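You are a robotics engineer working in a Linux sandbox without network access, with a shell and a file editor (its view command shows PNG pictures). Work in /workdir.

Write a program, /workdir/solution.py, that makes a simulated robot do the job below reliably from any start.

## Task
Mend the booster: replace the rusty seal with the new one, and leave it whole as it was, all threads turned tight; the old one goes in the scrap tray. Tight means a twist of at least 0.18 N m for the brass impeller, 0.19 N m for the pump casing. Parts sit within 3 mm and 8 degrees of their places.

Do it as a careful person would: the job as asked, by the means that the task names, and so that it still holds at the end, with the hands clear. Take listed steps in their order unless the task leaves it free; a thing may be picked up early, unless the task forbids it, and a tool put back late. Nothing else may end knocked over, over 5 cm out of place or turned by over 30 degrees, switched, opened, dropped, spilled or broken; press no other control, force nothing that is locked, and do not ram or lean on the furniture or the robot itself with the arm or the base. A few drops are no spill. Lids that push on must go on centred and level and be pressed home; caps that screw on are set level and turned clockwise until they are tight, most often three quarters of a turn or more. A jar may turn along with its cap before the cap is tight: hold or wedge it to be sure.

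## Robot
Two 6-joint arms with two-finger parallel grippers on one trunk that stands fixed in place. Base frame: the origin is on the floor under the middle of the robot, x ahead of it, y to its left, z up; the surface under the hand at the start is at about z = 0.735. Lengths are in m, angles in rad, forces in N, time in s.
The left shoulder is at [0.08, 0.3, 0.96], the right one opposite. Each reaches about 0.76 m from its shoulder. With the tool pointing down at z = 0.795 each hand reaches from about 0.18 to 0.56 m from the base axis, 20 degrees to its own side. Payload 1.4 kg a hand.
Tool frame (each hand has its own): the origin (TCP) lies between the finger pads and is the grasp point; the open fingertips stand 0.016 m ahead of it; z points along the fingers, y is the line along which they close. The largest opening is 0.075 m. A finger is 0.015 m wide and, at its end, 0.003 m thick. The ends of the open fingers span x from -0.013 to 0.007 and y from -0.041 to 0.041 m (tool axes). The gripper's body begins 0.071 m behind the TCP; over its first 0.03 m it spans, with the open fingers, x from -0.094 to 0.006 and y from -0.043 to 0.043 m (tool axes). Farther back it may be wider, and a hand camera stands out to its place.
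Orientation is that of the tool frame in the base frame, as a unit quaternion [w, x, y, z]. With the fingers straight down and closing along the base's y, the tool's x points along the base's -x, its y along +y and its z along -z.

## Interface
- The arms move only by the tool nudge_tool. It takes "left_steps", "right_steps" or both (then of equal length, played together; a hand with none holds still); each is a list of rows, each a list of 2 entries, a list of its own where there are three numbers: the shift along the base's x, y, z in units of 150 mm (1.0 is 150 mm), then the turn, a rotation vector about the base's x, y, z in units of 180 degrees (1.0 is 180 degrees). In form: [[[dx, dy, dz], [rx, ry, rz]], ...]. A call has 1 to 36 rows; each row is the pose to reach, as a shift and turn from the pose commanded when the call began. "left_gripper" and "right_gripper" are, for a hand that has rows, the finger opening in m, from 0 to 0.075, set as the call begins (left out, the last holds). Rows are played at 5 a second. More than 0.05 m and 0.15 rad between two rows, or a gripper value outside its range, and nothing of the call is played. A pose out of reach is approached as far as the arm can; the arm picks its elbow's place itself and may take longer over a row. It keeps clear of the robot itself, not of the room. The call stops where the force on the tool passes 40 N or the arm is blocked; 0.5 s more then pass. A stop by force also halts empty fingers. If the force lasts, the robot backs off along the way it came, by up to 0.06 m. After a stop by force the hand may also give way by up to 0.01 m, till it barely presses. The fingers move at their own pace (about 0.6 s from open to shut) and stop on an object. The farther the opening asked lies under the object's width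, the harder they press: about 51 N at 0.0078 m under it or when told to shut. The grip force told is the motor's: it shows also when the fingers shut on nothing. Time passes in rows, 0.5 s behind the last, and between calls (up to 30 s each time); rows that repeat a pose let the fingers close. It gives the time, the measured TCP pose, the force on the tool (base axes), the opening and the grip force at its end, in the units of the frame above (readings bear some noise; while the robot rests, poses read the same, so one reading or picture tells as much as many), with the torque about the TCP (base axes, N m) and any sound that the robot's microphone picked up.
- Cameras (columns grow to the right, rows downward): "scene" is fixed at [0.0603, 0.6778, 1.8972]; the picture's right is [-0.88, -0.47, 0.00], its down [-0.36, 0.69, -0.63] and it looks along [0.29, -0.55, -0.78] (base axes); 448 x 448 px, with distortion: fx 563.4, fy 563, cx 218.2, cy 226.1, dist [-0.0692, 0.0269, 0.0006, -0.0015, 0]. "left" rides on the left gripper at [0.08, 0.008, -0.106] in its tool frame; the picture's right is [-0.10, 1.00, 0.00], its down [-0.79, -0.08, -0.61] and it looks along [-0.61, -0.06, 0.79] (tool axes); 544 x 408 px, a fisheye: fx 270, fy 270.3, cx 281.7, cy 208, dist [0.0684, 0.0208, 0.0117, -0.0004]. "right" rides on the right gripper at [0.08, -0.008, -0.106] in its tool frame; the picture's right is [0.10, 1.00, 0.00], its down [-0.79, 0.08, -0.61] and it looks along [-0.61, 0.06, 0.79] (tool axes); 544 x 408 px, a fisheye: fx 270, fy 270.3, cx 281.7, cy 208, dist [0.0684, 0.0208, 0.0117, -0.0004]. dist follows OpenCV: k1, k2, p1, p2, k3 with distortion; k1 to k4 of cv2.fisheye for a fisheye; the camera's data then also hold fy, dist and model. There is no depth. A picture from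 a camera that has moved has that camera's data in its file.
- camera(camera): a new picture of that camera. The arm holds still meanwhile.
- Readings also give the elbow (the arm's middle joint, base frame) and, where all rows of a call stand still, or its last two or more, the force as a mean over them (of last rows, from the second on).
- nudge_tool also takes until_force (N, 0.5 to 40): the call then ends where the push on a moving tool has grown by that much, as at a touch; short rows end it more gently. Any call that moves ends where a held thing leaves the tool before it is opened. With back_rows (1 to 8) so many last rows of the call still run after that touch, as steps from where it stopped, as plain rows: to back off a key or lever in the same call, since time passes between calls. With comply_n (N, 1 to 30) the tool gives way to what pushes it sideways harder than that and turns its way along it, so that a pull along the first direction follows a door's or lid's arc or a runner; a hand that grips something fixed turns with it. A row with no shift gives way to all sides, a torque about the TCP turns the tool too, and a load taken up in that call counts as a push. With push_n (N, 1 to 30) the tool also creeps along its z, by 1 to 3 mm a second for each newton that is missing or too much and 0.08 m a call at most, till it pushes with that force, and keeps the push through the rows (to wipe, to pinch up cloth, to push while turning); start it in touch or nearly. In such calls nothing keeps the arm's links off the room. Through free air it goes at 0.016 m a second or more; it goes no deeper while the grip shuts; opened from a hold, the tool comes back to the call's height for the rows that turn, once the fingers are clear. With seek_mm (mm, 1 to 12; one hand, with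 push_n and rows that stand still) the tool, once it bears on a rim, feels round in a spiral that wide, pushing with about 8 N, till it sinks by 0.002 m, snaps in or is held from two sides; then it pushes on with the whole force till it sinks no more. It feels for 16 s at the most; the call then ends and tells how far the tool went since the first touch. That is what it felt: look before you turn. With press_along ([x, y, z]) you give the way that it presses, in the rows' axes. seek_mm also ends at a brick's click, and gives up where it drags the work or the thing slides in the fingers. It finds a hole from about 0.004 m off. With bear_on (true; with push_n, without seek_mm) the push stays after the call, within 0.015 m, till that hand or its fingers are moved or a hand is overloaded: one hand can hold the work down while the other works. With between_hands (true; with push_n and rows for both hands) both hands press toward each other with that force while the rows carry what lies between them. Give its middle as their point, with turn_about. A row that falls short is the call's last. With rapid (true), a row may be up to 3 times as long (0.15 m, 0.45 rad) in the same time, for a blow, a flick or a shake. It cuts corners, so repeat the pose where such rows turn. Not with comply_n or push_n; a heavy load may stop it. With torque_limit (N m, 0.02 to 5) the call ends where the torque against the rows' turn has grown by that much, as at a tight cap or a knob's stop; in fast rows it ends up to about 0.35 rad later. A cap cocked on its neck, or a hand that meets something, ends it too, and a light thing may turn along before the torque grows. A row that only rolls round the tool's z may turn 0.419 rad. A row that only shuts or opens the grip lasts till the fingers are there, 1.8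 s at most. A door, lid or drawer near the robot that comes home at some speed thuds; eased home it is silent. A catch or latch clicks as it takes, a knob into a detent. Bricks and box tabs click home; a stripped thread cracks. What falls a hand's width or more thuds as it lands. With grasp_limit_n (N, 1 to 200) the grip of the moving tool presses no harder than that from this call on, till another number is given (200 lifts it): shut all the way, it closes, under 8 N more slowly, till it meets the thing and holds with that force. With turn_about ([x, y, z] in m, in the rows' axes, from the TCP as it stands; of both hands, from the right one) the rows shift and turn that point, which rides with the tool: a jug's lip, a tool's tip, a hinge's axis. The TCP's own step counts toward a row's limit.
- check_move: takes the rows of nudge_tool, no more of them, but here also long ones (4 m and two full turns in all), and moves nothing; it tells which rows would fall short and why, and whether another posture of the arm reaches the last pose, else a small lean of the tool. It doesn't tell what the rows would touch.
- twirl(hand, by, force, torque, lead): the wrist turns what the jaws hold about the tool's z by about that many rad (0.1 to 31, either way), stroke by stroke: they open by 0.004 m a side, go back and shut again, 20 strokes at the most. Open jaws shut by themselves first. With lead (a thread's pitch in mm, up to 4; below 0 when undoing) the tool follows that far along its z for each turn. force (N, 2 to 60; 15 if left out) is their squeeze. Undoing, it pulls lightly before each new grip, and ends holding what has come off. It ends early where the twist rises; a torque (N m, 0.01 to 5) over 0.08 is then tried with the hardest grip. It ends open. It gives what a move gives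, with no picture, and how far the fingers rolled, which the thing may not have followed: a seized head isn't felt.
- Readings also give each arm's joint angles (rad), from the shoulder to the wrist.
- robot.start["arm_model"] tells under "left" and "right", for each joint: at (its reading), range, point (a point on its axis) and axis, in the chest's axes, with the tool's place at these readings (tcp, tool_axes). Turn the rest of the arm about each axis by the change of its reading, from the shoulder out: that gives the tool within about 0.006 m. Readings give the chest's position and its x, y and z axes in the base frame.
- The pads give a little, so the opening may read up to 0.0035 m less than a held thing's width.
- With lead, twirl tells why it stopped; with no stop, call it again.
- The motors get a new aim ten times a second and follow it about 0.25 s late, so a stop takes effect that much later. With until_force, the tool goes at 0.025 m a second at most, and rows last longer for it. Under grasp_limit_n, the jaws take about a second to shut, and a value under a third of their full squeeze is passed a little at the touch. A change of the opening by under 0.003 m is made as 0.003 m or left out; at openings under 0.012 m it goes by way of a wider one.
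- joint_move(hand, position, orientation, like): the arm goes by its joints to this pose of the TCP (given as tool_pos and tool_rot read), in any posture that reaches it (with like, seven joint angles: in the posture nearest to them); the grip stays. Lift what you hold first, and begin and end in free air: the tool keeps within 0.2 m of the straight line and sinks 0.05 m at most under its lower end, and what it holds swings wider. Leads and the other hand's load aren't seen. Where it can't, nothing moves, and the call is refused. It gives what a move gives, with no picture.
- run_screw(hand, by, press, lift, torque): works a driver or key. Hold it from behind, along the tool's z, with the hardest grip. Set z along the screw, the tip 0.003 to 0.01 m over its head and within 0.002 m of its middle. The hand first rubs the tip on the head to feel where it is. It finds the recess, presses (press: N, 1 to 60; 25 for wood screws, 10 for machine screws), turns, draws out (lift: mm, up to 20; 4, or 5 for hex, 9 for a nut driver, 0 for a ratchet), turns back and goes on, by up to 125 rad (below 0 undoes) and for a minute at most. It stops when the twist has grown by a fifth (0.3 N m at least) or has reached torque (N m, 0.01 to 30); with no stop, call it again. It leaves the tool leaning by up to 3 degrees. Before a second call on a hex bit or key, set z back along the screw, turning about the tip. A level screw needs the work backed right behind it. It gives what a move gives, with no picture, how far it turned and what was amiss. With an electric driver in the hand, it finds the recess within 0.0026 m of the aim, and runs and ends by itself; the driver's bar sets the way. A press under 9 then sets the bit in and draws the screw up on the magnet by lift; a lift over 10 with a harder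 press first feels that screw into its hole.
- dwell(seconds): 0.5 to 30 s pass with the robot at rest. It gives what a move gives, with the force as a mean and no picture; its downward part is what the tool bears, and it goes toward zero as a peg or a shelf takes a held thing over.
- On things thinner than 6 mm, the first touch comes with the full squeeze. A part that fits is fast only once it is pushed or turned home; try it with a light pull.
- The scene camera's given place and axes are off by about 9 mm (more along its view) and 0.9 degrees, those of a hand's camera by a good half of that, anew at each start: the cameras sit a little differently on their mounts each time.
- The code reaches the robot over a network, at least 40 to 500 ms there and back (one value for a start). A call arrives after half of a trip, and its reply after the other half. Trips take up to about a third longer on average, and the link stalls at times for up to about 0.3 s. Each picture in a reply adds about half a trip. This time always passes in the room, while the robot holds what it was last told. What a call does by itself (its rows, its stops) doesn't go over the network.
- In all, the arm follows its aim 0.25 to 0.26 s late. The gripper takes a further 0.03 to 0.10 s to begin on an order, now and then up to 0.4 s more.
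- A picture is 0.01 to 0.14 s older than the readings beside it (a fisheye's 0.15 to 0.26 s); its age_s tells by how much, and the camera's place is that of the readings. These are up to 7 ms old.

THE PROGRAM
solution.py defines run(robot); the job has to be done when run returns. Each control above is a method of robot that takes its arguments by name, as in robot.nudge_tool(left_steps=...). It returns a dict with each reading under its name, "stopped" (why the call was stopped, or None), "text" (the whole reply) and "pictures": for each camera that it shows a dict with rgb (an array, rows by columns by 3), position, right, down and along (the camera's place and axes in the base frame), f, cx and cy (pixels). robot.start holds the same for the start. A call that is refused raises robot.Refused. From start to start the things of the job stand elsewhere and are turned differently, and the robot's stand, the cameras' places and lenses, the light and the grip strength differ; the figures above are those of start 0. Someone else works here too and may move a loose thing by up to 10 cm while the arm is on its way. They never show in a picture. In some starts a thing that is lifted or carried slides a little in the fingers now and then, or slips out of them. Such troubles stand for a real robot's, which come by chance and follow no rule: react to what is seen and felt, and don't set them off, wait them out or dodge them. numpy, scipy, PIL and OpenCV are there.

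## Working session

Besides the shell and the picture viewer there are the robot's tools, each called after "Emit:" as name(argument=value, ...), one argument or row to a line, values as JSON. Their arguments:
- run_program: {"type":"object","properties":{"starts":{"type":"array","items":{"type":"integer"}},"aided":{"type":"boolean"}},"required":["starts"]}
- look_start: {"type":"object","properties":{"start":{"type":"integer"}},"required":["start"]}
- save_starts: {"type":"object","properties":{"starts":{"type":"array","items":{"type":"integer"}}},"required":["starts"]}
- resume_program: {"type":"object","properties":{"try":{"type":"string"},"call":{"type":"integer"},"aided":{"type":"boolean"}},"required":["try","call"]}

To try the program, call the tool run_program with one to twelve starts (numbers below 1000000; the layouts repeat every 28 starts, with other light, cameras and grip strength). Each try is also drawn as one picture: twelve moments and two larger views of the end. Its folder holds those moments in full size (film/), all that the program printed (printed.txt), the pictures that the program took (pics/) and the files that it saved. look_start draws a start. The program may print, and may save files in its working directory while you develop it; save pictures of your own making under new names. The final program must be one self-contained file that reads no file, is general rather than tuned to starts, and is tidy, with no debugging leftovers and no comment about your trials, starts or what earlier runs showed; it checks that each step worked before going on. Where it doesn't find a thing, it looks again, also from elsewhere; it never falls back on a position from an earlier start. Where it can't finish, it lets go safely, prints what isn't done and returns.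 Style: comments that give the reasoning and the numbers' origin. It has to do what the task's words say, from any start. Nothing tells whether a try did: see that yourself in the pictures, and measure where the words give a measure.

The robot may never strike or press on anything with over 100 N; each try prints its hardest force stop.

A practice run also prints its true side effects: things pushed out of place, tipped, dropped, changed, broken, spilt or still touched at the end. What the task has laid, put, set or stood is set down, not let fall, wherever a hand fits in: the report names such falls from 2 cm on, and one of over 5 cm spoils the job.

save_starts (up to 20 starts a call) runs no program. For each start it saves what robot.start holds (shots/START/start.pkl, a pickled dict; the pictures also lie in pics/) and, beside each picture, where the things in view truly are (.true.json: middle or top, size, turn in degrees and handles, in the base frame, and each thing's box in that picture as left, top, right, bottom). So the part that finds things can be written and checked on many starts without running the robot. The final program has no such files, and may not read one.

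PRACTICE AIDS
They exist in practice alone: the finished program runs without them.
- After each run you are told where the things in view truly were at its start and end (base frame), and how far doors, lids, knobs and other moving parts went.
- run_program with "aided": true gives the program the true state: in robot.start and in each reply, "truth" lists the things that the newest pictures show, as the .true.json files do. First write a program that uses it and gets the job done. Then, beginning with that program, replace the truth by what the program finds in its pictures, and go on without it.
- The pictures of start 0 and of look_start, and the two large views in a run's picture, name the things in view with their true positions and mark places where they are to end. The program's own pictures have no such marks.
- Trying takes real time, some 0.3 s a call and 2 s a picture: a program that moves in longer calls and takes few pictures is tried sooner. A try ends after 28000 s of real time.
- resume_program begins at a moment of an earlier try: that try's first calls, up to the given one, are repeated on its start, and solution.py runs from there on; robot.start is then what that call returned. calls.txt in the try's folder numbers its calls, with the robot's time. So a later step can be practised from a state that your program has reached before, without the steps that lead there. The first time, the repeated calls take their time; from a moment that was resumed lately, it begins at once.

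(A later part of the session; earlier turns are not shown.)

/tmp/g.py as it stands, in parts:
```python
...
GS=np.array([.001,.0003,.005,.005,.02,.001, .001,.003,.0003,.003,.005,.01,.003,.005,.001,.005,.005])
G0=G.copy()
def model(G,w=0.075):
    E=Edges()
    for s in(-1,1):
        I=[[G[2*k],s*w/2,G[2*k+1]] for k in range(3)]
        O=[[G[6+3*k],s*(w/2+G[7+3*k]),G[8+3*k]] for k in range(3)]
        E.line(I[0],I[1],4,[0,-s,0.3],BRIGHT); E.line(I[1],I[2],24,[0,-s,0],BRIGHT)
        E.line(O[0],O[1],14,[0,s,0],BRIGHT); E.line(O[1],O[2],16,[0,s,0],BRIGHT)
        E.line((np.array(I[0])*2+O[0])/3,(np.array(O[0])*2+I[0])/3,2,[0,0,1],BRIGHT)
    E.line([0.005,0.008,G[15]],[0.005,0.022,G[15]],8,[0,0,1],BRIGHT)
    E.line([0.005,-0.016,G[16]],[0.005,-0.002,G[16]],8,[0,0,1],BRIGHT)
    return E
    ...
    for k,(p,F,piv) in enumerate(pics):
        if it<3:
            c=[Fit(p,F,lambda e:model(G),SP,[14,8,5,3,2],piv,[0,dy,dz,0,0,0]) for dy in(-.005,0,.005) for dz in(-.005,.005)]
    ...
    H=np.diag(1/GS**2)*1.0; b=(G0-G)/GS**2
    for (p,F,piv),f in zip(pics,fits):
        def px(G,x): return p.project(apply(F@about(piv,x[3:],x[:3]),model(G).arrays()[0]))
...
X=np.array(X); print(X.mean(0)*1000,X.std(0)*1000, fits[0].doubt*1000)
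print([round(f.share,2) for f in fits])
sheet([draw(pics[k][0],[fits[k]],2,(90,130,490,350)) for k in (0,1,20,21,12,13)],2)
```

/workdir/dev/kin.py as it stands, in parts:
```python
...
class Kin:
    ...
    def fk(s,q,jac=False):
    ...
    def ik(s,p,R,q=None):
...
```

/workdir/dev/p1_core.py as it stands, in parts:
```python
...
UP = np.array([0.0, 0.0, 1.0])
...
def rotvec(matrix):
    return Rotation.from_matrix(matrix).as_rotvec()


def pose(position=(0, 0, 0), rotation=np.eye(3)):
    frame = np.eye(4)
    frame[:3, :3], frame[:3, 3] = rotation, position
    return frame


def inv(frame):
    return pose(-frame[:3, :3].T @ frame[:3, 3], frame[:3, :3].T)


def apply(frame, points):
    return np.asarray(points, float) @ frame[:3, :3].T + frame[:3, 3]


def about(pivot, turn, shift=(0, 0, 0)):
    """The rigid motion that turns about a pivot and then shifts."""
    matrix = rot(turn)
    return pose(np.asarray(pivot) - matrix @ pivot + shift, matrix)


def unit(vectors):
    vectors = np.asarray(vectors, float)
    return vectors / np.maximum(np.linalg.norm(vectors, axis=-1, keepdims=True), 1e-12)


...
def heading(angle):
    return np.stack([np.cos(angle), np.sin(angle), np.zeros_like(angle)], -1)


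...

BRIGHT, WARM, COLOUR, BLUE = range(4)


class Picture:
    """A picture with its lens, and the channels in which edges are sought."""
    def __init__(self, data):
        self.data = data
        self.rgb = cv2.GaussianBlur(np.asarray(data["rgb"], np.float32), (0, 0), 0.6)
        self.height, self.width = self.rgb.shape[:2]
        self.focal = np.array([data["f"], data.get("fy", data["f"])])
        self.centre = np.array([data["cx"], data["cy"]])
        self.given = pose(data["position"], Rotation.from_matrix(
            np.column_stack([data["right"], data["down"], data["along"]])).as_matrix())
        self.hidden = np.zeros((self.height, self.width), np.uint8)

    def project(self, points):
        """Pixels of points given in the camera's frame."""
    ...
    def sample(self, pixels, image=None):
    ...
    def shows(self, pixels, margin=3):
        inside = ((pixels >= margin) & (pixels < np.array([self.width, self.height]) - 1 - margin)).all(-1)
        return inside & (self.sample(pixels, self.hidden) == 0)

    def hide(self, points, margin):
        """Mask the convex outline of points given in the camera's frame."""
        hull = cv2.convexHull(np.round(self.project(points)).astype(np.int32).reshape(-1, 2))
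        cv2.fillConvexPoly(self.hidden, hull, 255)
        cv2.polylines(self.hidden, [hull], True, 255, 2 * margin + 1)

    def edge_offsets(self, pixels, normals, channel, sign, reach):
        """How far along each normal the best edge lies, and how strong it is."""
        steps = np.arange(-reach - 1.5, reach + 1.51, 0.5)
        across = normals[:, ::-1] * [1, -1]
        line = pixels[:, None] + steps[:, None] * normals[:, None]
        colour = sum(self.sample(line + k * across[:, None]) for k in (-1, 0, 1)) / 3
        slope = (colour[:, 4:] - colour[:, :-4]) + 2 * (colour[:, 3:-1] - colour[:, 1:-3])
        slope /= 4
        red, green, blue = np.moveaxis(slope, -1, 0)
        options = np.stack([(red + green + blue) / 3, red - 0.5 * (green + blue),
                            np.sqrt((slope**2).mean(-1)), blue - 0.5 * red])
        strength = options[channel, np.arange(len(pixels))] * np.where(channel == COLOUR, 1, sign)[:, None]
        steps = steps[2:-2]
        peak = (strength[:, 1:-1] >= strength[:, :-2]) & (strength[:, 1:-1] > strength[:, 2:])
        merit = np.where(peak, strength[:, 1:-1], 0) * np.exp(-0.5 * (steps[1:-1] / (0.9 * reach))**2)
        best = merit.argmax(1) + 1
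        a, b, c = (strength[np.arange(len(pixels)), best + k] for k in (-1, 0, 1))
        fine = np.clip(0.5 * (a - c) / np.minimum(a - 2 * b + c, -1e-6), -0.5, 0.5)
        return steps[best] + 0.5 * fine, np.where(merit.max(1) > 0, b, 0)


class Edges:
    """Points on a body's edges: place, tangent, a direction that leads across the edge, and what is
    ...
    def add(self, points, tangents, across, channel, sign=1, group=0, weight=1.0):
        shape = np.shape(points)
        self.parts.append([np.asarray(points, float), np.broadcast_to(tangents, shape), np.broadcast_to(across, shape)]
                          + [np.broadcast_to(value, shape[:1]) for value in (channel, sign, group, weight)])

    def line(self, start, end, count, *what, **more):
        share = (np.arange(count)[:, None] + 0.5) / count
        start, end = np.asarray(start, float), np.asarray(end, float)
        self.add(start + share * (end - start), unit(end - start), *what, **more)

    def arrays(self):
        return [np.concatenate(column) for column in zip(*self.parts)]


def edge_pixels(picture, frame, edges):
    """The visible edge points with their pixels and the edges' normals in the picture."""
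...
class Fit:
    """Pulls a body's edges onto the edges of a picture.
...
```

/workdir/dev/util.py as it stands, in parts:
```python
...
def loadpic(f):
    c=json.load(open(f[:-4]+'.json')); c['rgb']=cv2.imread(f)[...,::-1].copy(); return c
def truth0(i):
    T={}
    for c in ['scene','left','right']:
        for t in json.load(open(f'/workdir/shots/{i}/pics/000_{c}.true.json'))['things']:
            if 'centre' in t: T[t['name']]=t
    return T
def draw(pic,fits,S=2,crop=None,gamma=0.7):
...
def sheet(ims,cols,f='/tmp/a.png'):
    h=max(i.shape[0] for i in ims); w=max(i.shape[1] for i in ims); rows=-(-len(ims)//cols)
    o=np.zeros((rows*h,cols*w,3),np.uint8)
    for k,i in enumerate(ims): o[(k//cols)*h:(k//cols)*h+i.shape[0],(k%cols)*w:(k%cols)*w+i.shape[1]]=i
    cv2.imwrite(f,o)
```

View /tmp/a.png

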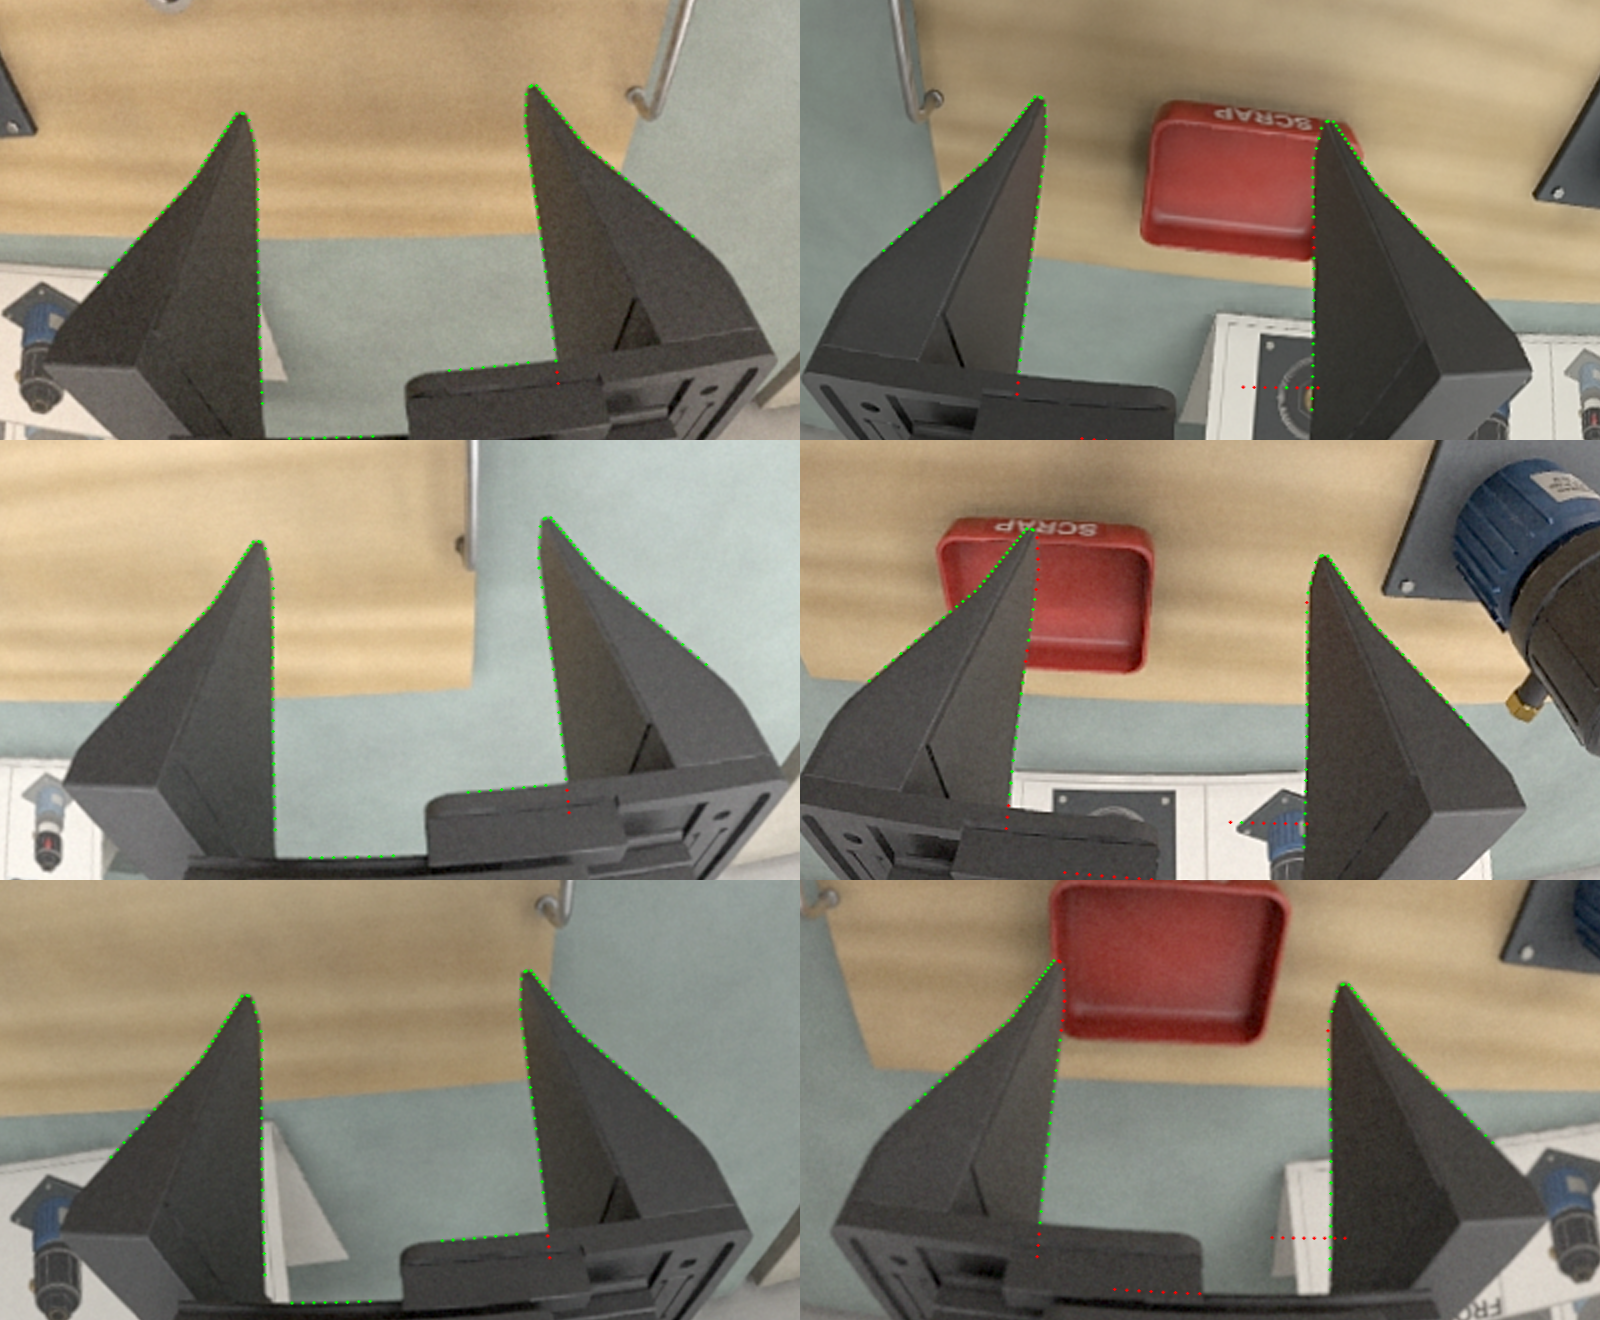

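```bash
cd /workdir; sed -i 's/def model(G,w=0.075):/def model(G,w=0.075):\n    sd=SD[0]/; s/\[0.005,0.008,G\[15\]\],\[0.005,0.022,G\[15\]\]/[0.005,0.008*sd,G[15]],[0.005,0.022*sd,G[15]]/; s/\[0.005,-0.016,G\[16\]\],\[0.005,-0.002,G\[16\]\]/[0.005,-0.016*sd,G[16]],[0.005,-0.002*sd,G[16]]/; s/^G0=G.copy()/G0=G.copy(); SD=[1]/; s/^        if it<3:/        SD[0]=1-2*(k%2)\n        if it<3:/; s/    for (p,F,piv),f in zip(pics,fits):/    for k,((p,F,piv),f) in enumerate(zip(pics,fits)):\n        SD[0]=1-2*(k%2)/; s/round(f.share,2)/float(round(f.share,2))/' /tmp/g.py; python3 /tmp/g.py | tail -3
```

```text
7 0.9103477576172955 0.8088920923760416 [  4.8988  16.4004  -8.0141  15.1511 -46.0398 -42.0007   6.5527   2.1835  15.8824   8.3574   6.0847 -14.0676  10.2821  17.2576 -46.0591 -62.139  -72.1765]
[0.2056 0.0134 0.4463 1.3772 0.3515 0.9196] [3.1769 2.343  4.4439 5.259  4.0369 3.6219] [0.2128 0.5375 0.1381 2.1009 2.1932 3.3373]
[0.96, 0.91, 0.95, 0.87, 0.88, 0.86, 0.94, 0.92, 0.95, 0.91, 0.92, 0.81, 0.96, 0.87, 0.89, 0.87, 0.95, 0.9, 0.9, 0.94, 0.96, 0.87, 0.88, 0.91, 0.94, 0.89, 0.94, 0.89, 0.89, 0.81, 0.94, 0.9, 0.92, 0.87, 0.93, 0.88, 0.9, 0.96, 0.93, 0.96, 0.94, 0.87, 0.95, 0.94, 0.94, 0.89, 0.9, 0.92, 0.95, 0.91, 0.9, 0.84, 0.89, 0.92, 0.95, 0.92]
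```

```bash
cd /workdir; cat > dev/p2_models.py <<'EOF'
# ---------------------------------------------------------------- the hand as its camera sees it

MAX_OPEN = 0.075
# Outline of a finger in the tool's frame, its pad at y = 0: the pad's far edge, then the finger's back.
PAD_EDGE = np.array([[0.0049, 0, 0.0164], [-0.0080, 0, 0.0152], [-0.0460, 0, -0.0420]])
BACK_EDGE = np.array([[0.0066, 0.0022, 0.0159], [0.0084, 0.0061, -0.0141], [0.0103, 0.0173, -0.0461]])


def nominal_mount(side):
    """The camera's pose in the tool's frame; side is +1 for the left hand, -1 for the right."""
    along = unit([-0.6093, -0.0597 * side, 0.7907])
    right = np.array([-0.0975 * side, 0.9952, 0])
    right = unit(right - along * (right @ along))
    return pose([0.0795, 0.0078 * side, -0.106], np.column_stack([right, np.cross(along, right), along]))


def finger_outline(finger, width):
    return [(edge + [0, width / 2, 0]) * [1, finger, 1] for edge in (PAD_EDGE, BACK_EDGE)]


def gripper_edges(side):
    """The open gripper's outline, which is dark against all that lies behind it."""
    edges = Edges()
    for finger in (-1, 1):
        pad, back = finger_outline(finger, MAX_OPEN)
        edges.line(pad[0], pad[1], 4, [0, -finger, 0.3], BRIGHT)
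        edges.line(pad[1], 0.1 * pad[1] + 0.9 * pad[2], 22, [0, -finger, 0], BRIGHT)
        edges.line(back[0], back[1], 14, [0, finger, 0], BRIGHT)
        edges.line(back[1], back[2], 16, [0, finger, 0], BRIGHT)
        edges.line((2 * pad[0] + back[0]) / 3, (pad[0] + 2 * back[0]) / 3, 2, UP, BRIGHT)
    edges.line([0.005, 0.008 * side, -0.0621], [0.005, 0.022 * side, -0.0621], 8, UP, BRIGHT)
    edges.line([0.005, -0.016 * side, -0.0722], [0.005, -0.002 * side, -0.0722], 8, UP, BRIGHT)
    return edges


def fit_mount(picture, side):
    """The camera's true pose on the tool, from the open fingers' outline."""
    mount = nominal_mount(side)
    edges = gripper_edges(side)
    fits = [Fit(picture, inv(mount), lambda eye: edges, [0.0035] * 3 + [0.005] * 3, [14, 8, 5, 3, 2, 2],
                mount[:3, 3], [dx, dy, dz, 0, 0, 0])
            for dx, dz in ((0.004, 0.004), (-0.004, -0.004), (0.004, -0.004), (-0.004, 0.004))
            for dy in (-0.005, 0, 0.005)]
    return max(fits, key=lambda fit: fit.merit)


def hide_gripper(picture, mount, width):
    to_camera = inv(mount)
    for finger in (-1, 1):
        pad, back = finger_outline(finger, width)
        root = np.array([[0.011, width / 2 + 0.02, -0.06], [0.011, width / 2, -0.06],
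                         [-0.06, width / 2, -0.065]]) * [1, finger, 1]
        picture.hide(apply(to_camera, np.vstack([pad[:2], back[:2], (pad[1] + pad[2]) / 2])), 2)
        picture.hide(apply(to_camera, np.vstack([pad[1:], back[1:], root])), 2)
    body = [[0.008, y, z] for y in np.linspace(-0.06, 0.06, 7) for z in (-0.059, -0.15)]
    picture.hide(apply(to_camera, body), 2)


# ---------------------------------------------------------------- the board and the pump's body
# The pump's frame: its origin is on the floor under the shaft, its axes are the board's. Sizes are measured.

BOARD_Z = 0.747
BOARD_HALF = np.array([0.165, 0.44])
GEO = dict(px=0.06, py=0.065, pz=0.752, sx=0.05, sy=0.055, sz=0.7548, sr=0.004, fr=0.041, f0=0.823, f1=0.839, bx=0.165, by=0.44)


def clear_of(points, eye, cylinders):
    """Which points the eye sees past upright cylinders (x, y, radius, bottom, top)."""
    seen = np.ones(len(points), bool)
    way = eye - points
    flat = np.maximum((way[:, :2]**2).sum(1), 1e-12)
    rise = np.where(np.abs(way[:, 2]) < 1e-9, 1e-9, way[:, 2])
    for x, y, radius, bottom, top in cylinders:
        ends = np.sort(np.stack([(bottom - points[:, 2]) / rise, (top - points[:, 2]) / rise]), 0)
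        first, last = np.maximum(ends[0], 0), np.minimum(ends[1], 1)
        offset = points[:, :2] - [x, y]
        nearest = np.clip(-(offset * way[:, :2]).sum(1) / flat, first, np.maximum(first, last))
        seen &= (first >= last) | (np.linalg.norm(offset + nearest[:, None] * way[:, :2], axis=1) > radius)
    return seen


def rectangle_sides(half):
    corners = np.array([[1, -1, 0], [1, 1, 0], [-1, 1, 0], [-1, -1, 0]]) * [half[0], half[1], 0]
    return [(corners[k], corners[(k + 1) % 4], heading(np.array(k * np.pi / 2))) for k in range(4)]


BOARD, PLATE, SCREWS, FLANGE = range(4)


def bench_edges(eye, top=0.915, g=GEO):
    """Edges of the board, the pump's foot plate, its screws and its flange; the pump reaches up to `top`."""
    edges = Edges()
    for start, end, out in rectangle_sides([g['bx'], g['by']]):
        level = UP * (0.735 if (eye - start) @ out > 0 else BOARD_Z)
        edges.line(start + level, end + level, int(np.linalg.norm(end - start) / 0.008), out, WARM, -1, BOARD, 0.5)
    for start, end, out in rectangle_sides([g['px'], g['py']]):
        level = UP * (BOARD_Z if (eye - start) @ out > 0 else g['pz'])
        edges.line(start + level, end + level, 40, out, BRIGHT, 1, PLATE)
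    ring = heading(np.arange(10) * np.pi / 5)
    for sx in (-1, 1):
        for sy in (-1, 1):
            centre = np.array([sx * g['sx'], sy * g['sy'], g['sz']])
            far = ring[ring @ unit((eye - centre) * [1, 1, 0]) < 0.4]
            edges.add(centre + g['sr'] * far, np.cross(UP, far), far, BRIGHT, -1, SCREWS)
    columns = edges.arrays()
    seen = clear_of(columns[0], eye, [(0, 0, 0.045, 0.753, min(top, 0.9)), (0, 0, 0.028, 0.753, top),
                                      (0.06, 0, 0.016, 0.82, 0.845)])
    edges.parts = [[column[seen] for column in columns]]
    distance = np.linalg.norm(eye[:2])
    if distance > 0.06:
        for turn in (-1, 1):
            out = heading(np.arctan2(eye[1], eye[0]) + turn * np.arccos(g['fr'] / distance))
            edges.line(g['fr'] * out + UP * g['f0'], g['fr'] * out + UP * g['f1'], 8, out, BRIGHT, 1, FLANGE)
    return edges


def coarse_turns(picture, frame, edges, pivot, limit):
    """Turns of the camera that best lay the board's and the plate's outline on the border of the wood."""
    points, _, normals, _, _, group, _ = edge_pixels(picture, frame, edges)
    outline = group <= PLATE
    if outline.sum() < 10:
        return []
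    points, normals = apply(frame, points[outline]), normals[outline] * np.where(group[outline] == BOARD, 1, -1)[:, None]
    soft = cv2.GaussianBlur(picture.rgb, (0, 0), 2) + 12
    wood = np.clip(np.log(soft[..., 0] / soft[..., 2]), 0, 0.55)
    steps = np.arange(-limit, limit + 1e-6, 0.02)
    turns = np.array([[a, b, c] for a in steps for b in steps for c in steps[::3]])
    pixels = picture.project(np.einsum("kij,nj->kni", Rotation.from_rotvec(turns).as_matrix(), points))
    score = ((picture.sample(pixels - 5 * normals, wood) - picture.sample(pixels + 5 * normals, wood))
             * picture.shows(pixels)).sum(1)
    best = []
    for k in np.argsort(-score):
        if all(np.linalg.norm(turns[k] - other) > 0.05 for other in best):
            best.append(turns[k])
            if len(best) == 3:
                break
    return [np.r_[0, 0, 0, frame[:3, :3].T @ turn] for turn in best]
EOF
cat > /tmp/w.py <<'EOF'
import sys,time; sys.path.insert(0,'/workdir/dev')
from util import *
exec(open('/workdir/dev/p1_core.py').read()); exec(open('/workdir/dev/p2_models.py').read())
M=inv(fit_mount(Picture(start(0)['pictures']['left']),1).frame); print(M[:3,3])
ims=[]
for f in sorted(glob.glob('/workdir/runs/004_start0/pics/*left.png'))+['/workdir/runs/003_start0/pics/013_left.png']:
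    t=time.time()
    p=Picture(loadpic(f)); hide_gripper(p,M,0.075)
    tool=p.given@inv(nominal_mount(1)); cam=pose([-0.432,0,0])@tool@M; piv=cam[:3,3]
    st=coarse_turns(p,inv(cam),bench_edges(piv),piv,0.12)
    F=[Fit(p,inv(cam),bench_edges,[.012]*3+[.06]*3,[14,10,7,5,3,2,2],piv,s) for s in st+[None]]
    b=max(F,key=lambda f:f.merit)
    tt=pose([0.432,0,0])@inv(b.frame)@inv(M)
    print(f[-12:],[round(f.merit) for f in F],round(b.share,2),'dp',(tt[:3,3]-tool[:3,3]).round(4)*1000,'dr',np.degrees(rotvec(tt[:3,:3]@tool[:3,:3].T)).round(2),'tool',np.degrees(rotvec(tool[:3,:3].T@tt[:3,:3])).round(2),(b.doubt*1000).round(1),round(time.time()-t,2))
    ims.append(draw(p,[b],1))
sheet(ims[1:],3)
EOF
python3 /tmp/w.py
```

```text
[ 0.0798  0.0062 -0.1045]
000_left.png [189, 189, 189, 51] 0.91 dp [-1.2 -0.7  0.7] dr [-1.47 -4.69  3.82] tool [ 1.5  -4.71 -3.77] [0.8 0.8 0.3 1.9 1.7 1.9] 0.13
003_left.png [221, 221, 221, 105] 0.9 dp [-9.2 -6.5  4. ] dr [-4.15 -2.05  3.  ] tool [ 0.53 -4.21 -3.52] [0.5 0.4 0.6 1.1 1.9 1. ] 0.14
006_left.png [165, 165, 165, 115] 0.86 dp [-9.1 -5.9  5.4] dr [-4.07 -1.91  2.97] tool [ 0.55 -4.05 -3.51] [0.7 0.3 0.7 1.3 2.4 1.2] 0.11
008_left.png [156, 156, 156, 65] 0.84 dp [-9.9 -6.6  4.8] dr [-4.09 -2.11  2.81] tool [ 0.49 -4.22 -3.33] [0.6 0.3 0.5 1.1 2.1 1. ] 0.11
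010_left.png [146, 146, 146, 143] 0.92 dp [-6.1 -6.3  4.6] dr [-2.63 -0.9   3.1 ] tool [-2.12 -2.62 -2.45] [0.4 0.8 0.4 1.3 1.6 1.5] 0.12
013_left.png [143, 119, 120, 28] 0.93 dp [-4.  -8.7  2.2] dr [-4.36 -2.71  3.23] tool [ 2.94 -1.95 -4.94] [0.9 0.4 0.5 1.  2.5 1.3] 0.11
015_left.png [156, 156, 156, 106] 0.84 dp [-9.6 -7.1  3.9] dr [-4.05 -2.05  2.72] tool [ 0.57 -4.12 -3.28] [0.7 0.3 0.5 1.1 2.1 1. ] 0.12
017_left.png [255, 255, 255, 156] 0.91 dp [-9.1 -7.6  4. ] dr [-4.13 -2.07  2.77] tool [ 0.59 -4.2  -3.32] [0.4 0.4 0.6 1.2 1.7 1. ] 0.14
020_left.png [225, 225, 225, 157] 0.79 dp [-10.4  -5.    9.6] dr [-4.47 -1.36  1.54] tool [ 0.78 -3.87 -2.93] [0.3 0.2 0.5 0.9 1.3 1.1] 0.14
013_left.png [140, 140, 140, 59] 0.85 dp [-0.7 -4.2  1.3] dr [-2.2  -3.82  3.81] tool [ 2.1  -3.86 -3.83] [0.6 0.3 0.4 1.  2.4 1.7] 0.12
```

View /tmp/a.png

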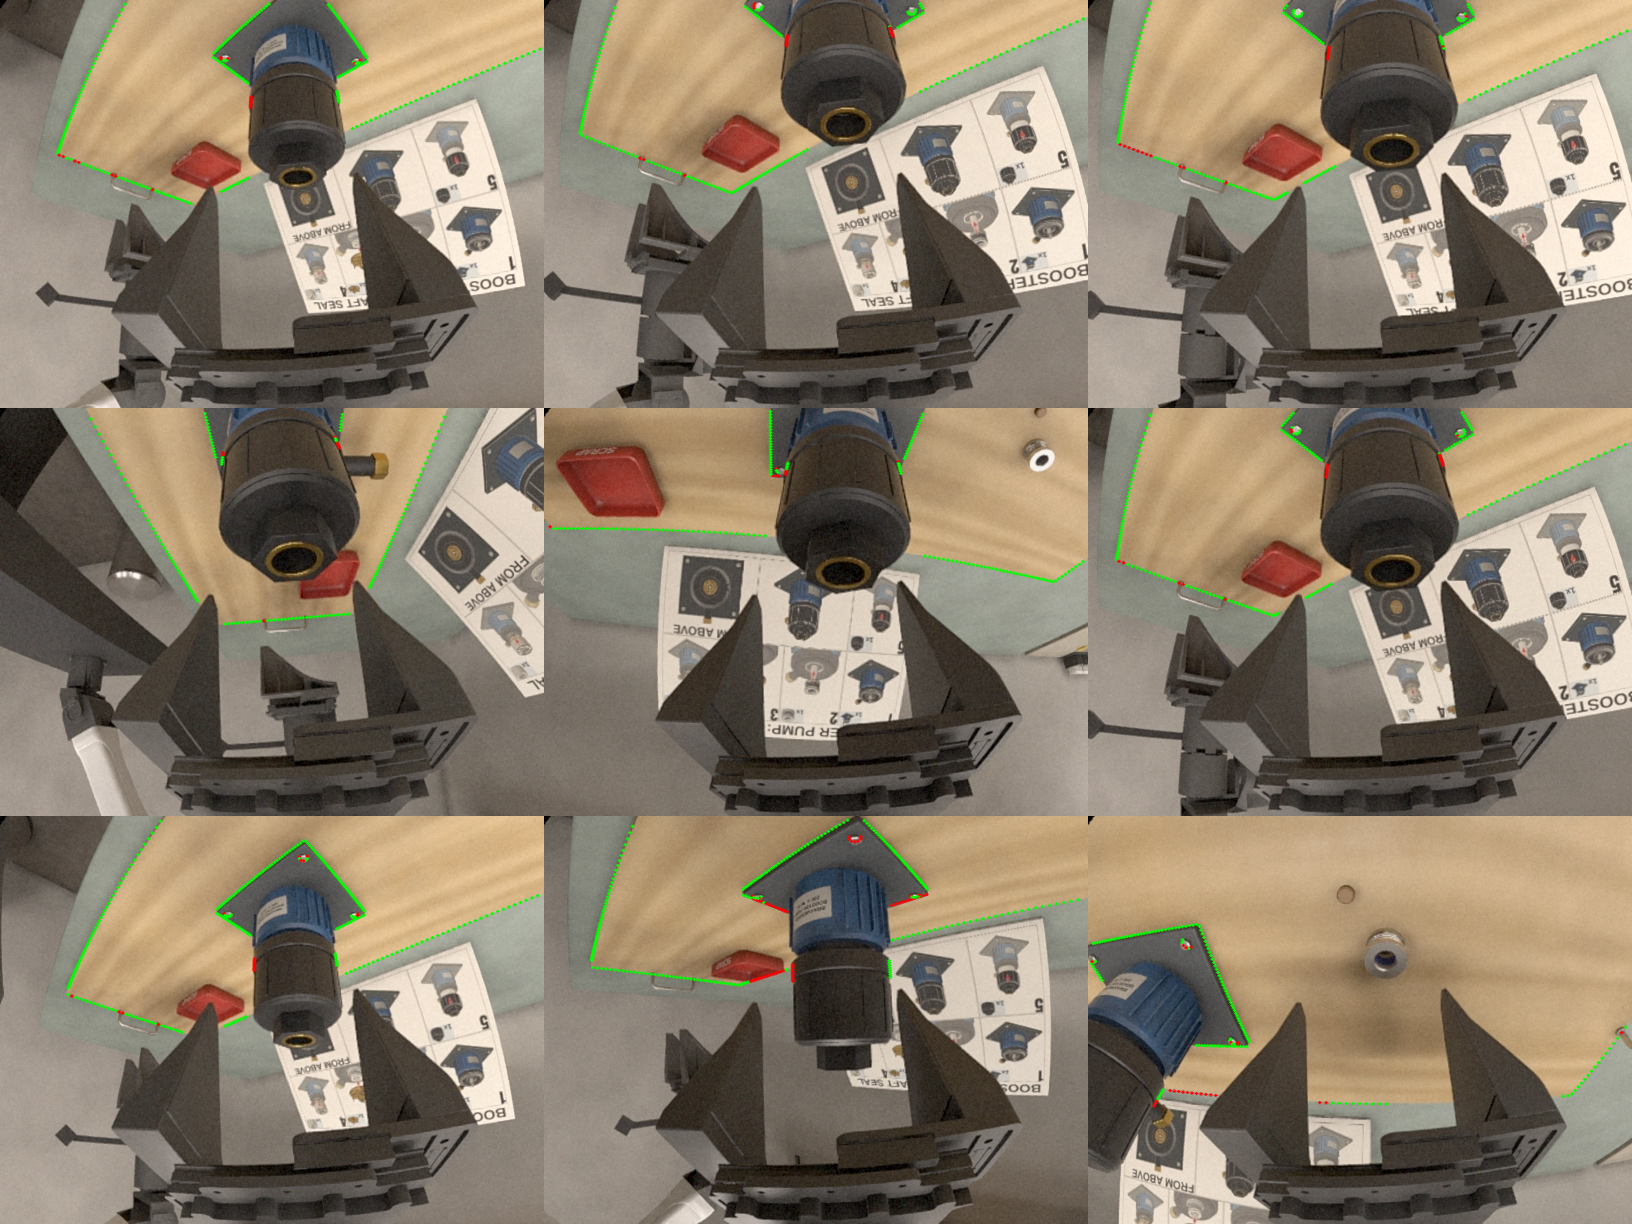

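```bash
cd /workdir; cat > dev/ba.py <<'EOF'
def bundle(items,g,sig,rounds=6,reach=(4,3,2,2,2,2)):
    """items: (picture, frame, model(eye,g), spread, pivot); refines the dict g"""
    keys=list(sig); g=dict(g); g0=dict(g); S=np.array([sig[k] for k in keys]); X=[None]*len(items)
    for it in range(rounds):
        r=reach[min(it,len(reach)-1)]
        H=np.diag(1/S**2); b=np.array([g0[k]-g[k] for k in keys])/S**2; fits=[]
        for j,(p,F,model,SP,piv) in enumerate(items):
            SP=np.array(SP)
            f=Fit(p,F,lambda e:model(e,g),SP,[r,r],piv,X[j]); X[j]=f.x; fits.append(f)
            eye=inv(f.frame)[:3,3]; E=model(eye,g); P0=E.arrays()[0]
            pts,pix,n,ch,sg,_,wt=edge_pixels(p,f.frame,E)
            if len(pts)<8: continue
            seen=p.shows(p.project(apply(f.frame,P0)))
            off,st=p.edge_offsets(pix,n,ch,sg,r)
            w=wt*np.clip((st-1.5)/4,0,1)/(1+(off/(0.35*r))**2)**2/0.6**2
            A=[]
            for k in keys:
                P1=model(eye,{**g,k:g[k]+1e-7}).arrays()[0]
                if len(P1)!=len(P0): P1=2*P0-model(eye,{**g,k:g[k]-1e-7}).arrays()[0]
                A.append(((p.project(apply(f.frame,P1[seen]))-pix)*n).sum(1)/1e-7)
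            A=np.array(A).T
            B=np.array([((p.project(apply(F@about(piv,y[3:],y[:3]),pts))-pix)*n).sum(1)/1e-6 for y in f.x+np.eye(6)*1e-6]).T
            HB=B.T@(B*w[:,None])+np.diag(1/SP**2); bB=B.T@(w*off)-f.x/SP**2; C=A.T@(B*w[:,None])
            H=H+A.T@(A*w[:,None])-C@np.linalg.solve(HB,C.T); b=b+A.T@(w*off)-C@np.linalg.solve(HB,bB)
        d=np.linalg.solve(H,b)
        for k,v in zip(keys,d): g[k]+=v
    sd=np.sqrt(np.diag(np.linalg.inv(H)))
    print('share',np.mean([f.share for f in fits]).round(3),min(f.share for f in fits),' '.join(f'{k}={g[k]:.5f}({s*1e3:.2f})' for k,s in zip(keys,sd)))
    return g,fits
EOF
cat > /tmp/w2.py <<'EOF'
import sys,time,re; sys.path.insert(0,'/workdir/dev')
from util import *
from kin import Kin
for f in('p1_core','p2_models','ba'): exec(open(f'/workdir/dev/{f}.py').read())
items=[];info=[]
def add(d,side,M,C,tag):
    p=Picture(d); hide_gripper(p,M,0.075)
    tool=p.given@inv(nominal_mount(side)); cam=pose(-np.r_[C[:2],0])@tool@M; piv=cam[:3,3]
    st=coarse_turns(p,inv(cam),bench_edges(piv),piv,0.12)
    b=max([Fit(p,inv(cam),bench_edges,[.012]*3+[.06]*3,[14,10,7,5,3,2,2],piv,s) for s in st+[None]],key=lambda f:f.merit)
    items.append((p,b.frame,lambda e,g:bench_edges(e,0.915,g),[.01]*3+[.05]*3,piv)); info.append((tag,tool,M,C))
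M=inv(fit_mount(Picture(start(0)['pictures']['left']),1).frame)
for f in sorted(glob.glob('/workdir/runs/004_start0/pics/*left.png'))+['/workdir/runs/003_start0/pics/013_left.png']: add(loadpic(f),1,M,[.432,0],f[-12:])
for i in range(28):
    for h,s in(('left',1),('right',-1)):
        d=start(i)['pictures'][h]; add(d,s,inv(fit_mount(Picture(d),s).frame),truth0(i)['pump casing']['centre'],f'{i}{h}')
g,fits=bundle(items,GEO,dict(px=.001,py=.001,pz=.002,sx=.002,sy=.002,sz=.002,sr=.002,fr=.002,bx=.0003,by=.001))
K=Kin(start(0)['arm_model']['left']); D=[]
for (tag,tool,M,C),f in zip(info,fits):
    tt=pose(np.r_[C[:2],0])@inv(f.frame)@inv(M)
    if len(D)<10: D.append((K.ik(tool[:3,3],tool[:3,:3])[0],tt))
    if len(tag)>8 or int(re.match(r'\d+',tag)[0])<12: print(tag,round(f.share,2),'dp',(tt[:3,3]-tool[:3,3]).round(4)*1000,'dr',np.degrees(rotvec(tt[:3,:3]@tool[:3,:3].T)).round(2),(f.doubt*1000).round(1))
from scipy.optimize import least_squares
def res(x):
    r=[]
    for q,tt in D:
        p,R=K.fk(q+x[:6]); r.append(np.r_[(p+x[6:9]+R@x[12:15]-tt[:3,3])*1000,np.degrees(rotvec(R@rot(x[9:12])@tt[:3,:3].T))*4])
    return np.r_[np.ravel(r),x[6:9]/0.003,x[9:12]/0.004,x[12:]/0.001]
s=least_squares(res,np.zeros(15)); print(np.degrees(s.x[:6]),s.x[6:9]*1000,np.degrees(s.x[9:12]),s.x[12:]*1000); print((s.fun[:-9].reshape(-1,6)/[1,1,1,4,4,4]).round(2))
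EOF
python3 /tmp/w2.py
```

```text
share 0.948 0.7865405127896109 px=0.05963(0.08) py=0.06447(0.10) pz=0.75394(0.10) sx=0.04914(0.08) sy=0.05419(0.10) sz=0.75749(0.10) sr=0.00346(0.04) fr=0.04166(0.06) bx=0.16474(0.21) by=0.44076(0.57)
000_left.png 0.96 dp [-0.5 -0.2  1.5] dr [-1.54 -4.42  3.84] [0.7 0.7 0.3 1.7 1.5 1.8]
003_left.png 0.96 dp [-7.8 -6.7  4.8] dr [-4.16 -1.75  3.  ] [0.4 0.3 0.6 1.  1.7 0.9]
006_left.png 0.94 dp [-7.3 -6.3  5.1] dr [-4.12 -1.66  2.88] [0.5 0.3 0.6 1.1 1.8 1.1]
008_left.png 0.94 dp [-7.2 -6.7  5. ] dr [-4.15 -1.63  2.75] [0.4 0.2 0.5 1.  1.6 1. ]
010_left.png 0.95 dp [-6.6 -5.4  3.9] dr [-2.77 -0.99  3.12] [0.3 0.5 0.4 1.1 1.3 1.4]
013_left.png 0.96 dp [-4.7 -8.6  2.1] dr [-4.34 -2.79  3.26] [0.6 0.4 0.5 0.9 2.  1.3]
015_left.png 0.93 dp [-7.7 -7.4  4. ] dr [-4.08 -1.72  2.67] [0.4 0.2 0.4 0.9 1.6 0.9]
017_left.png 0.97 dp [-8.2 -7.9  5.2] dr [-4.1  -1.8   2.81] [0.4 0.3 0.6 1.  1.6 0.9]
020_left.png 0.89 dp [-10.   -5.3   9.9] dr [-4.5  -1.24  1.55] [0.3 0.2 0.4 0.7 1.1 0.9]
013_left.png 0.95 dp [-0.7 -3.2  2.5] dr [-2.43 -3.73  3.77] [0.4 0.3 0.4 0.8 1.7 1.5]
0left 0.96 dp [-0.5 -0.2  1.5] dr [-1.54 -4.42  3.84] [0.7 0.7 0.3 1.7 1.5 1.8]
0right 0.97 dp [ 1.2 -1.2  2.3] dr [-1.35  0.33  1.52] [0.7 0.9 0.3 1.9 1.5 1.8]
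1left 0.94 dp [-0.9  0.3  1.9] dr [-1.58 -0.87  1.44] [0.8 0.9 0.5 2.2 1.6 2.1]
1right 0.97 dp [-5.3 -2.   7.3] dr [ 0.58 -0.77  1.36] [0.5 0.6 0.3 1.2 1.5 1.3]
2left 0.94 dp [-0.2  2.   2.3] dr [-1.31  3.88  2.5 ] [0.5 0.5 0.2 1.1 1.5 1.1]
2right 0.97 dp [-3.2 -0.3  5.7] dr [ 1.06  3.29 -0.  ] [1.5 1.5 0.8 4.  2.5 3.3]
3left 0.96 dp [-0.6  1.2  2.3] dr [0.4  0.51 1.03] [0.5 0.5 0.2 1.1 1.3 1.3]
3right 0.98 dp [-0.8 -3.7  2.3] dr [-1.1  -2.11  2.24] [0.8 1.  0.6 2.3 1.8 2.2]
4left 0.96 dp [-0.8  1.6  1.8] dr [-0.98 -0.74  0.94] [0.6 0.7 0.3 1.5 1.4 1.5]
4right 0.96 dp [ 0.6 -0.9  2. ] dr [ 2.68 -0.96 -2.32] [0.8 0.9 0.3 2.  1.6 2.1]
5left 0.93 dp [-1.5  0.8  2.7] dr [-2.86  0.41  1.53] [0.7 0.6 0.6 1.7 1.8 1.4]
5right 0.98 dp [ 1.  -0.8  2.7] dr [ 0.58 -1.88  0.19] [0.5 0.4 0.2 1.  1.3 1.2]
6left 0.93 dp [-3.3 -1.5  3.8] dr [2.62 0.11 2.25] [1.7 1.9 0.7 4.4 3.  4.1]
6right 0.95 dp [ 1.2 -1.6  2.3] dr [ 1.72 -0.6  -0.74] [0.6 0.6 0.2 1.4 1.7 1.3]
7left 0.95 dp [-0.3  1.2  1.4] dr [-0.14 -0.84  0.06] [0.7 0.8 0.3 1.8 1.5 1.8]
7right 0.96 dp [-1.2 -0.2  2.4] dr [0.88 2.41 1.2 ] [0.7 0.9 0.3 2.  1.6 1.8]
8left 0.86 dp [1.2 7.2 4.7] dr [-0.62  3.14  0.26] [ 3.5  3.5  3.7 11.6  4.   8. ]
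8right 0.97 dp [ 1.3 -0.1  2.2] dr [-0.35 -4.67  5.74] [0.5 0.4 0.2 1.  1.7 0.9]
9left 0.94 dp [-0.2  1.   2.6] dr [-2.48  1.47  0.35] [0.5 0.6 0.3 1.4 2.  0.6]
9right 0.96 dp [ 1.1 -3.3  1.8] dr [ 1.71 -0.49  4.08] [0.4 0.6 0.5 1.5 1.6 0.7]
10left 0.92 dp [-0.9  0.9  1.7] dr [ 0.26 -1.36  1.17] [0.7 0.7 0.6 1.8 1.9 1.5]
10right 0.98 dp [-0.  -2.5  2.2] dr [ 2.69 -0.56  0.31] [0.4 0.4 0.2 0.9 1.2 1.2]
11left 0.93 dp [-0.9  1.7  0.7] dr [-0.41 -4.58  2.38] [0.9 1.  0.6 2.4 1.6 2.5]
11right 0.96 dp [0.4 0.8 2.8] dr [ 2.61  0.68 -2.96] [0.5 0.5 0.2 1.2 1.3 1.4]
[-0.114  -0.4026  0.6082 -3.8288 -0.7741  3.4713] [-13.7162   3.9959   0.5334] [ 0.0602 -0.3202  0.0136] [ 0.7321 -0.3368 -0.9117]
[[-0.57 -0.47 -2.64  0.65  0.53 -0.26]
 [ 0.63 -0.25  0.3  -0.07  0.13 -0.17]
 [ 0.41 -0.74  0.55 -0.13  0.06 -0.06]
 [ 0.21 -0.29  0.75 -0.12  0.04  0.05]
 [ 0.11  1.3   0.44 -0.36  0.05 -0.17]
 [-0.09 -0.66  2.18 -0.11  0.08 -0.3 ]
 [ 0.76  0.33  1.45 -0.18  0.08  0.17]
 [ 0.83  0.99 -0.37 -0.13  0.17  0.03]
 [ 0.4   0.21 -0.53 -0.36  0.14  0.32]
 [-1.17 -0.86 -2.18  0.45  0.24 -0.24]]
```

```bash
cd /workdir; python3 - <<'EOF'
s=open('dev/p1_core.py').read()
s=s.replace('''        self.rgb = cv2.GaussianBlur(np.asarray(data["rgb"], np.float32), (0, 0), 0.6)
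''','''        # A lens blurs light, not grey levels: edges lie true only where the gamma is undone.
        self.light = cv2.GaussianBlur((np.asarray(data["rgb"], np.float32) / 255)**GAMMA, (0, 0), 0.6)
        self.rgb = 255 * self.light**(1 / GAMMA)
''')
s=s.replace('BRIGHT, WARM, COLOUR, BLUE = range(4)','BRIGHT, WARM, COLOUR, BLUE = range(4)\nGAMMA = 2.2')
s=s.replace('''        colour = sum(self.sample(line + k * across[:, None]) for k in (-1, 0, 1)) / 3
        slope = (colour[:, 4:] - colour[:, :-4]) + 2 * (colour[:, 3:-1] - colour[:, 1:-3])
        slope /= 4
        red, green, blue = np.moveaxis(slope, -1, 0)
        options = np.stack([(red + green + blue) / 3, red - 0.5 * (green + blue),
                            np.sqrt((slope**2).mean(-1)), blue - 0.5 * red])
        strength = options[channel, np.arange(len(pixels))] * np.where(channel == COLOUR, 1, sign)[:, None]
        steps = steps[2:-2]
''','''        light = sum(self.sample(line + k * across[:, None], self.light) for k in (-1, 0, 1)) / 3
        each = np.arange(len(pixels))

        def slopes(colour):
            slope = ((colour[:, 4:] - colour[:, :-4]) + 2 * (colour[:, 3:-1] - colour[:, 1:-3])) / 4
            red, green, blue = np.moveaxis(slope, -1, 0)
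            options = np.stack([(red + green + blue) / 3, red - 0.5 * (green + blue),
                                np.sqrt((slope**2).mean(-1)), blue - 0.5 * red])
            return options[channel, each] * np.where(channel == COLOUR, 1, sign)[:, None]

        strength, linear = slopes(255 * light**(1 / GAMMA)), slopes(light)
        steps = steps[2:-2]
''')
s=s.replace('''        a, b, c = (strength[np.arange(len(pixels)), best + k] for k in (-1, 0, 1))
        fine = np.clip(0.5 * (a - c) / np.minimum(a - 2 * b + c, -1e-6), -0.5, 0.5)
        return steps[best] + 0.5 * fine, np.where(merit.max(1) > 0, b, 0)
''','''        found = np.where(merit.max(1) > 0, strength[each, best], 0)
        near = np.clip(best[:, None] + np.arange(-2, 3), 1, len(steps) - 2)
        best = near[each, linear[each[:, None], near].argmax(1)]
        a, b, c = (linear[each, best + k] for k in (-1, 0, 1))
        fine = np.clip(0.5 * (a - c) / np.minimum(a - 2 * b + c, -1e-9), -0.5, 0.5)
        return steps[best] + 0.5 * fine, found
''')
s=s.replace("np.arange(-reach - 1.5, reach + 1.51, 0.5)","np.arange(-reach - 2, reach + 2.01, 0.5)")
open('dev/p1_core.py','w').write(s)
EOF
for g in 1.0 1.6 2.2; do sed -i "s/^GAMMA = .*/GAMMA = $g/" dev/p1_core.py; python3 /tmp/w2.py > /tmp/o.txt; head -1 /tmp/o.txt; tail -11 /tmp/o.txt | head -1; done;  python3 /tmp/g.py | tail -3
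```

```text
share 0.948 0.7876744733621266 px=0.05963(0.08) py=0.06447(0.10) pz=0.75394(0.10) sx=0.04914(0.08) sy=0.05419(0.10) sz=0.75749(0.10) sr=0.00346(0.04) fr=0.04166(0.06) bx=0.16474(0.21) by=0.44076(0.57)
[-0.1128 -0.4043  0.6118 -3.8306 -0.7729  3.4727] [-13.7085   3.9905   0.5394] [ 0.0604 -0.3204  0.0135] [ 0.7301 -0.3326 -0.9124]
share 0.948 0.7982098126306518 px=0.05977(0.08) py=0.06466(0.10) pz=0.75410(0.10) sx=0.04922(0.08) sy=0.05424(0.10) sz=0.75761(0.10) sr=0.00335(0.04) fr=0.04185(0.06) bx=0.16466(0.21) by=0.44080(0.57)
[-0.1456 -0.3913  0.6288 -3.8668 -0.8124  3.4653] [-13.9605   4.1822   0.8935] [ 0.0437 -0.2309  0.0163] [ 0.645  -0.4034 -0.9519]
share 0.947 0.7953064599750028 px=0.05988(0.08) py=0.06480(0.10) pz=0.75427(0.10) sx=0.04926(0.08) sy=0.05427(0.10) sz=0.75772(0.10) sr=0.00324(0.04) fr=0.04200(0.06) bx=0.16460(0.21) by=0.44078(0.57)
[-0.1789 -0.4082  0.6566 -3.8775 -0.8429  3.4317] [-14.0723   4.1816   1.0422] [ 0.0369 -0.166   0.0193] [ 0.6104 -0.4781 -0.9574]
7 0.9095253080115139 0.7993978975760289 [  4.942   16.5772  -8.0646  15.3493 -46.2938 -42.0009   7.001    2.207   15.8628   8.7916   6.1457 -14.3624  10.5783  17.3139 -46.0583 -62.116  -72.1877]
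[-0.1492  0.0413  0.7331  1.5802  0.404   1.0416] [3.1748 2.3364 4.4242 5.2853 3.8422 3.496 ] [0.2144 0.5314 0.1387 2.0793 2.2047 3.3138]
[0.95, 0.91, 0.95, 0.87, 0.9, 0.86, 0.94, 0.92, 0.95, 0.9, 0.92, 0.81, 0.95, 0.87, 0.89, 0.87, 0.95, 0.9, 0.9, 0.94, 0.96, 0.87, 0.89, 0.92, 0.93, 0.89, 0.94, 0.89, 0.9, 0.8, 0.94, 0.88, 0.94, 0.88, 0.92, 0.88, 0.89, 0.96, 0.92, 0.95, 0.94, 0.88, 0.95, 0.94, 0.94, 0.88, 0.9, 0.92, 0.95, 0.91, 0.87, 0.85, 0.89, 0.92, 0.95, 0.93]
```

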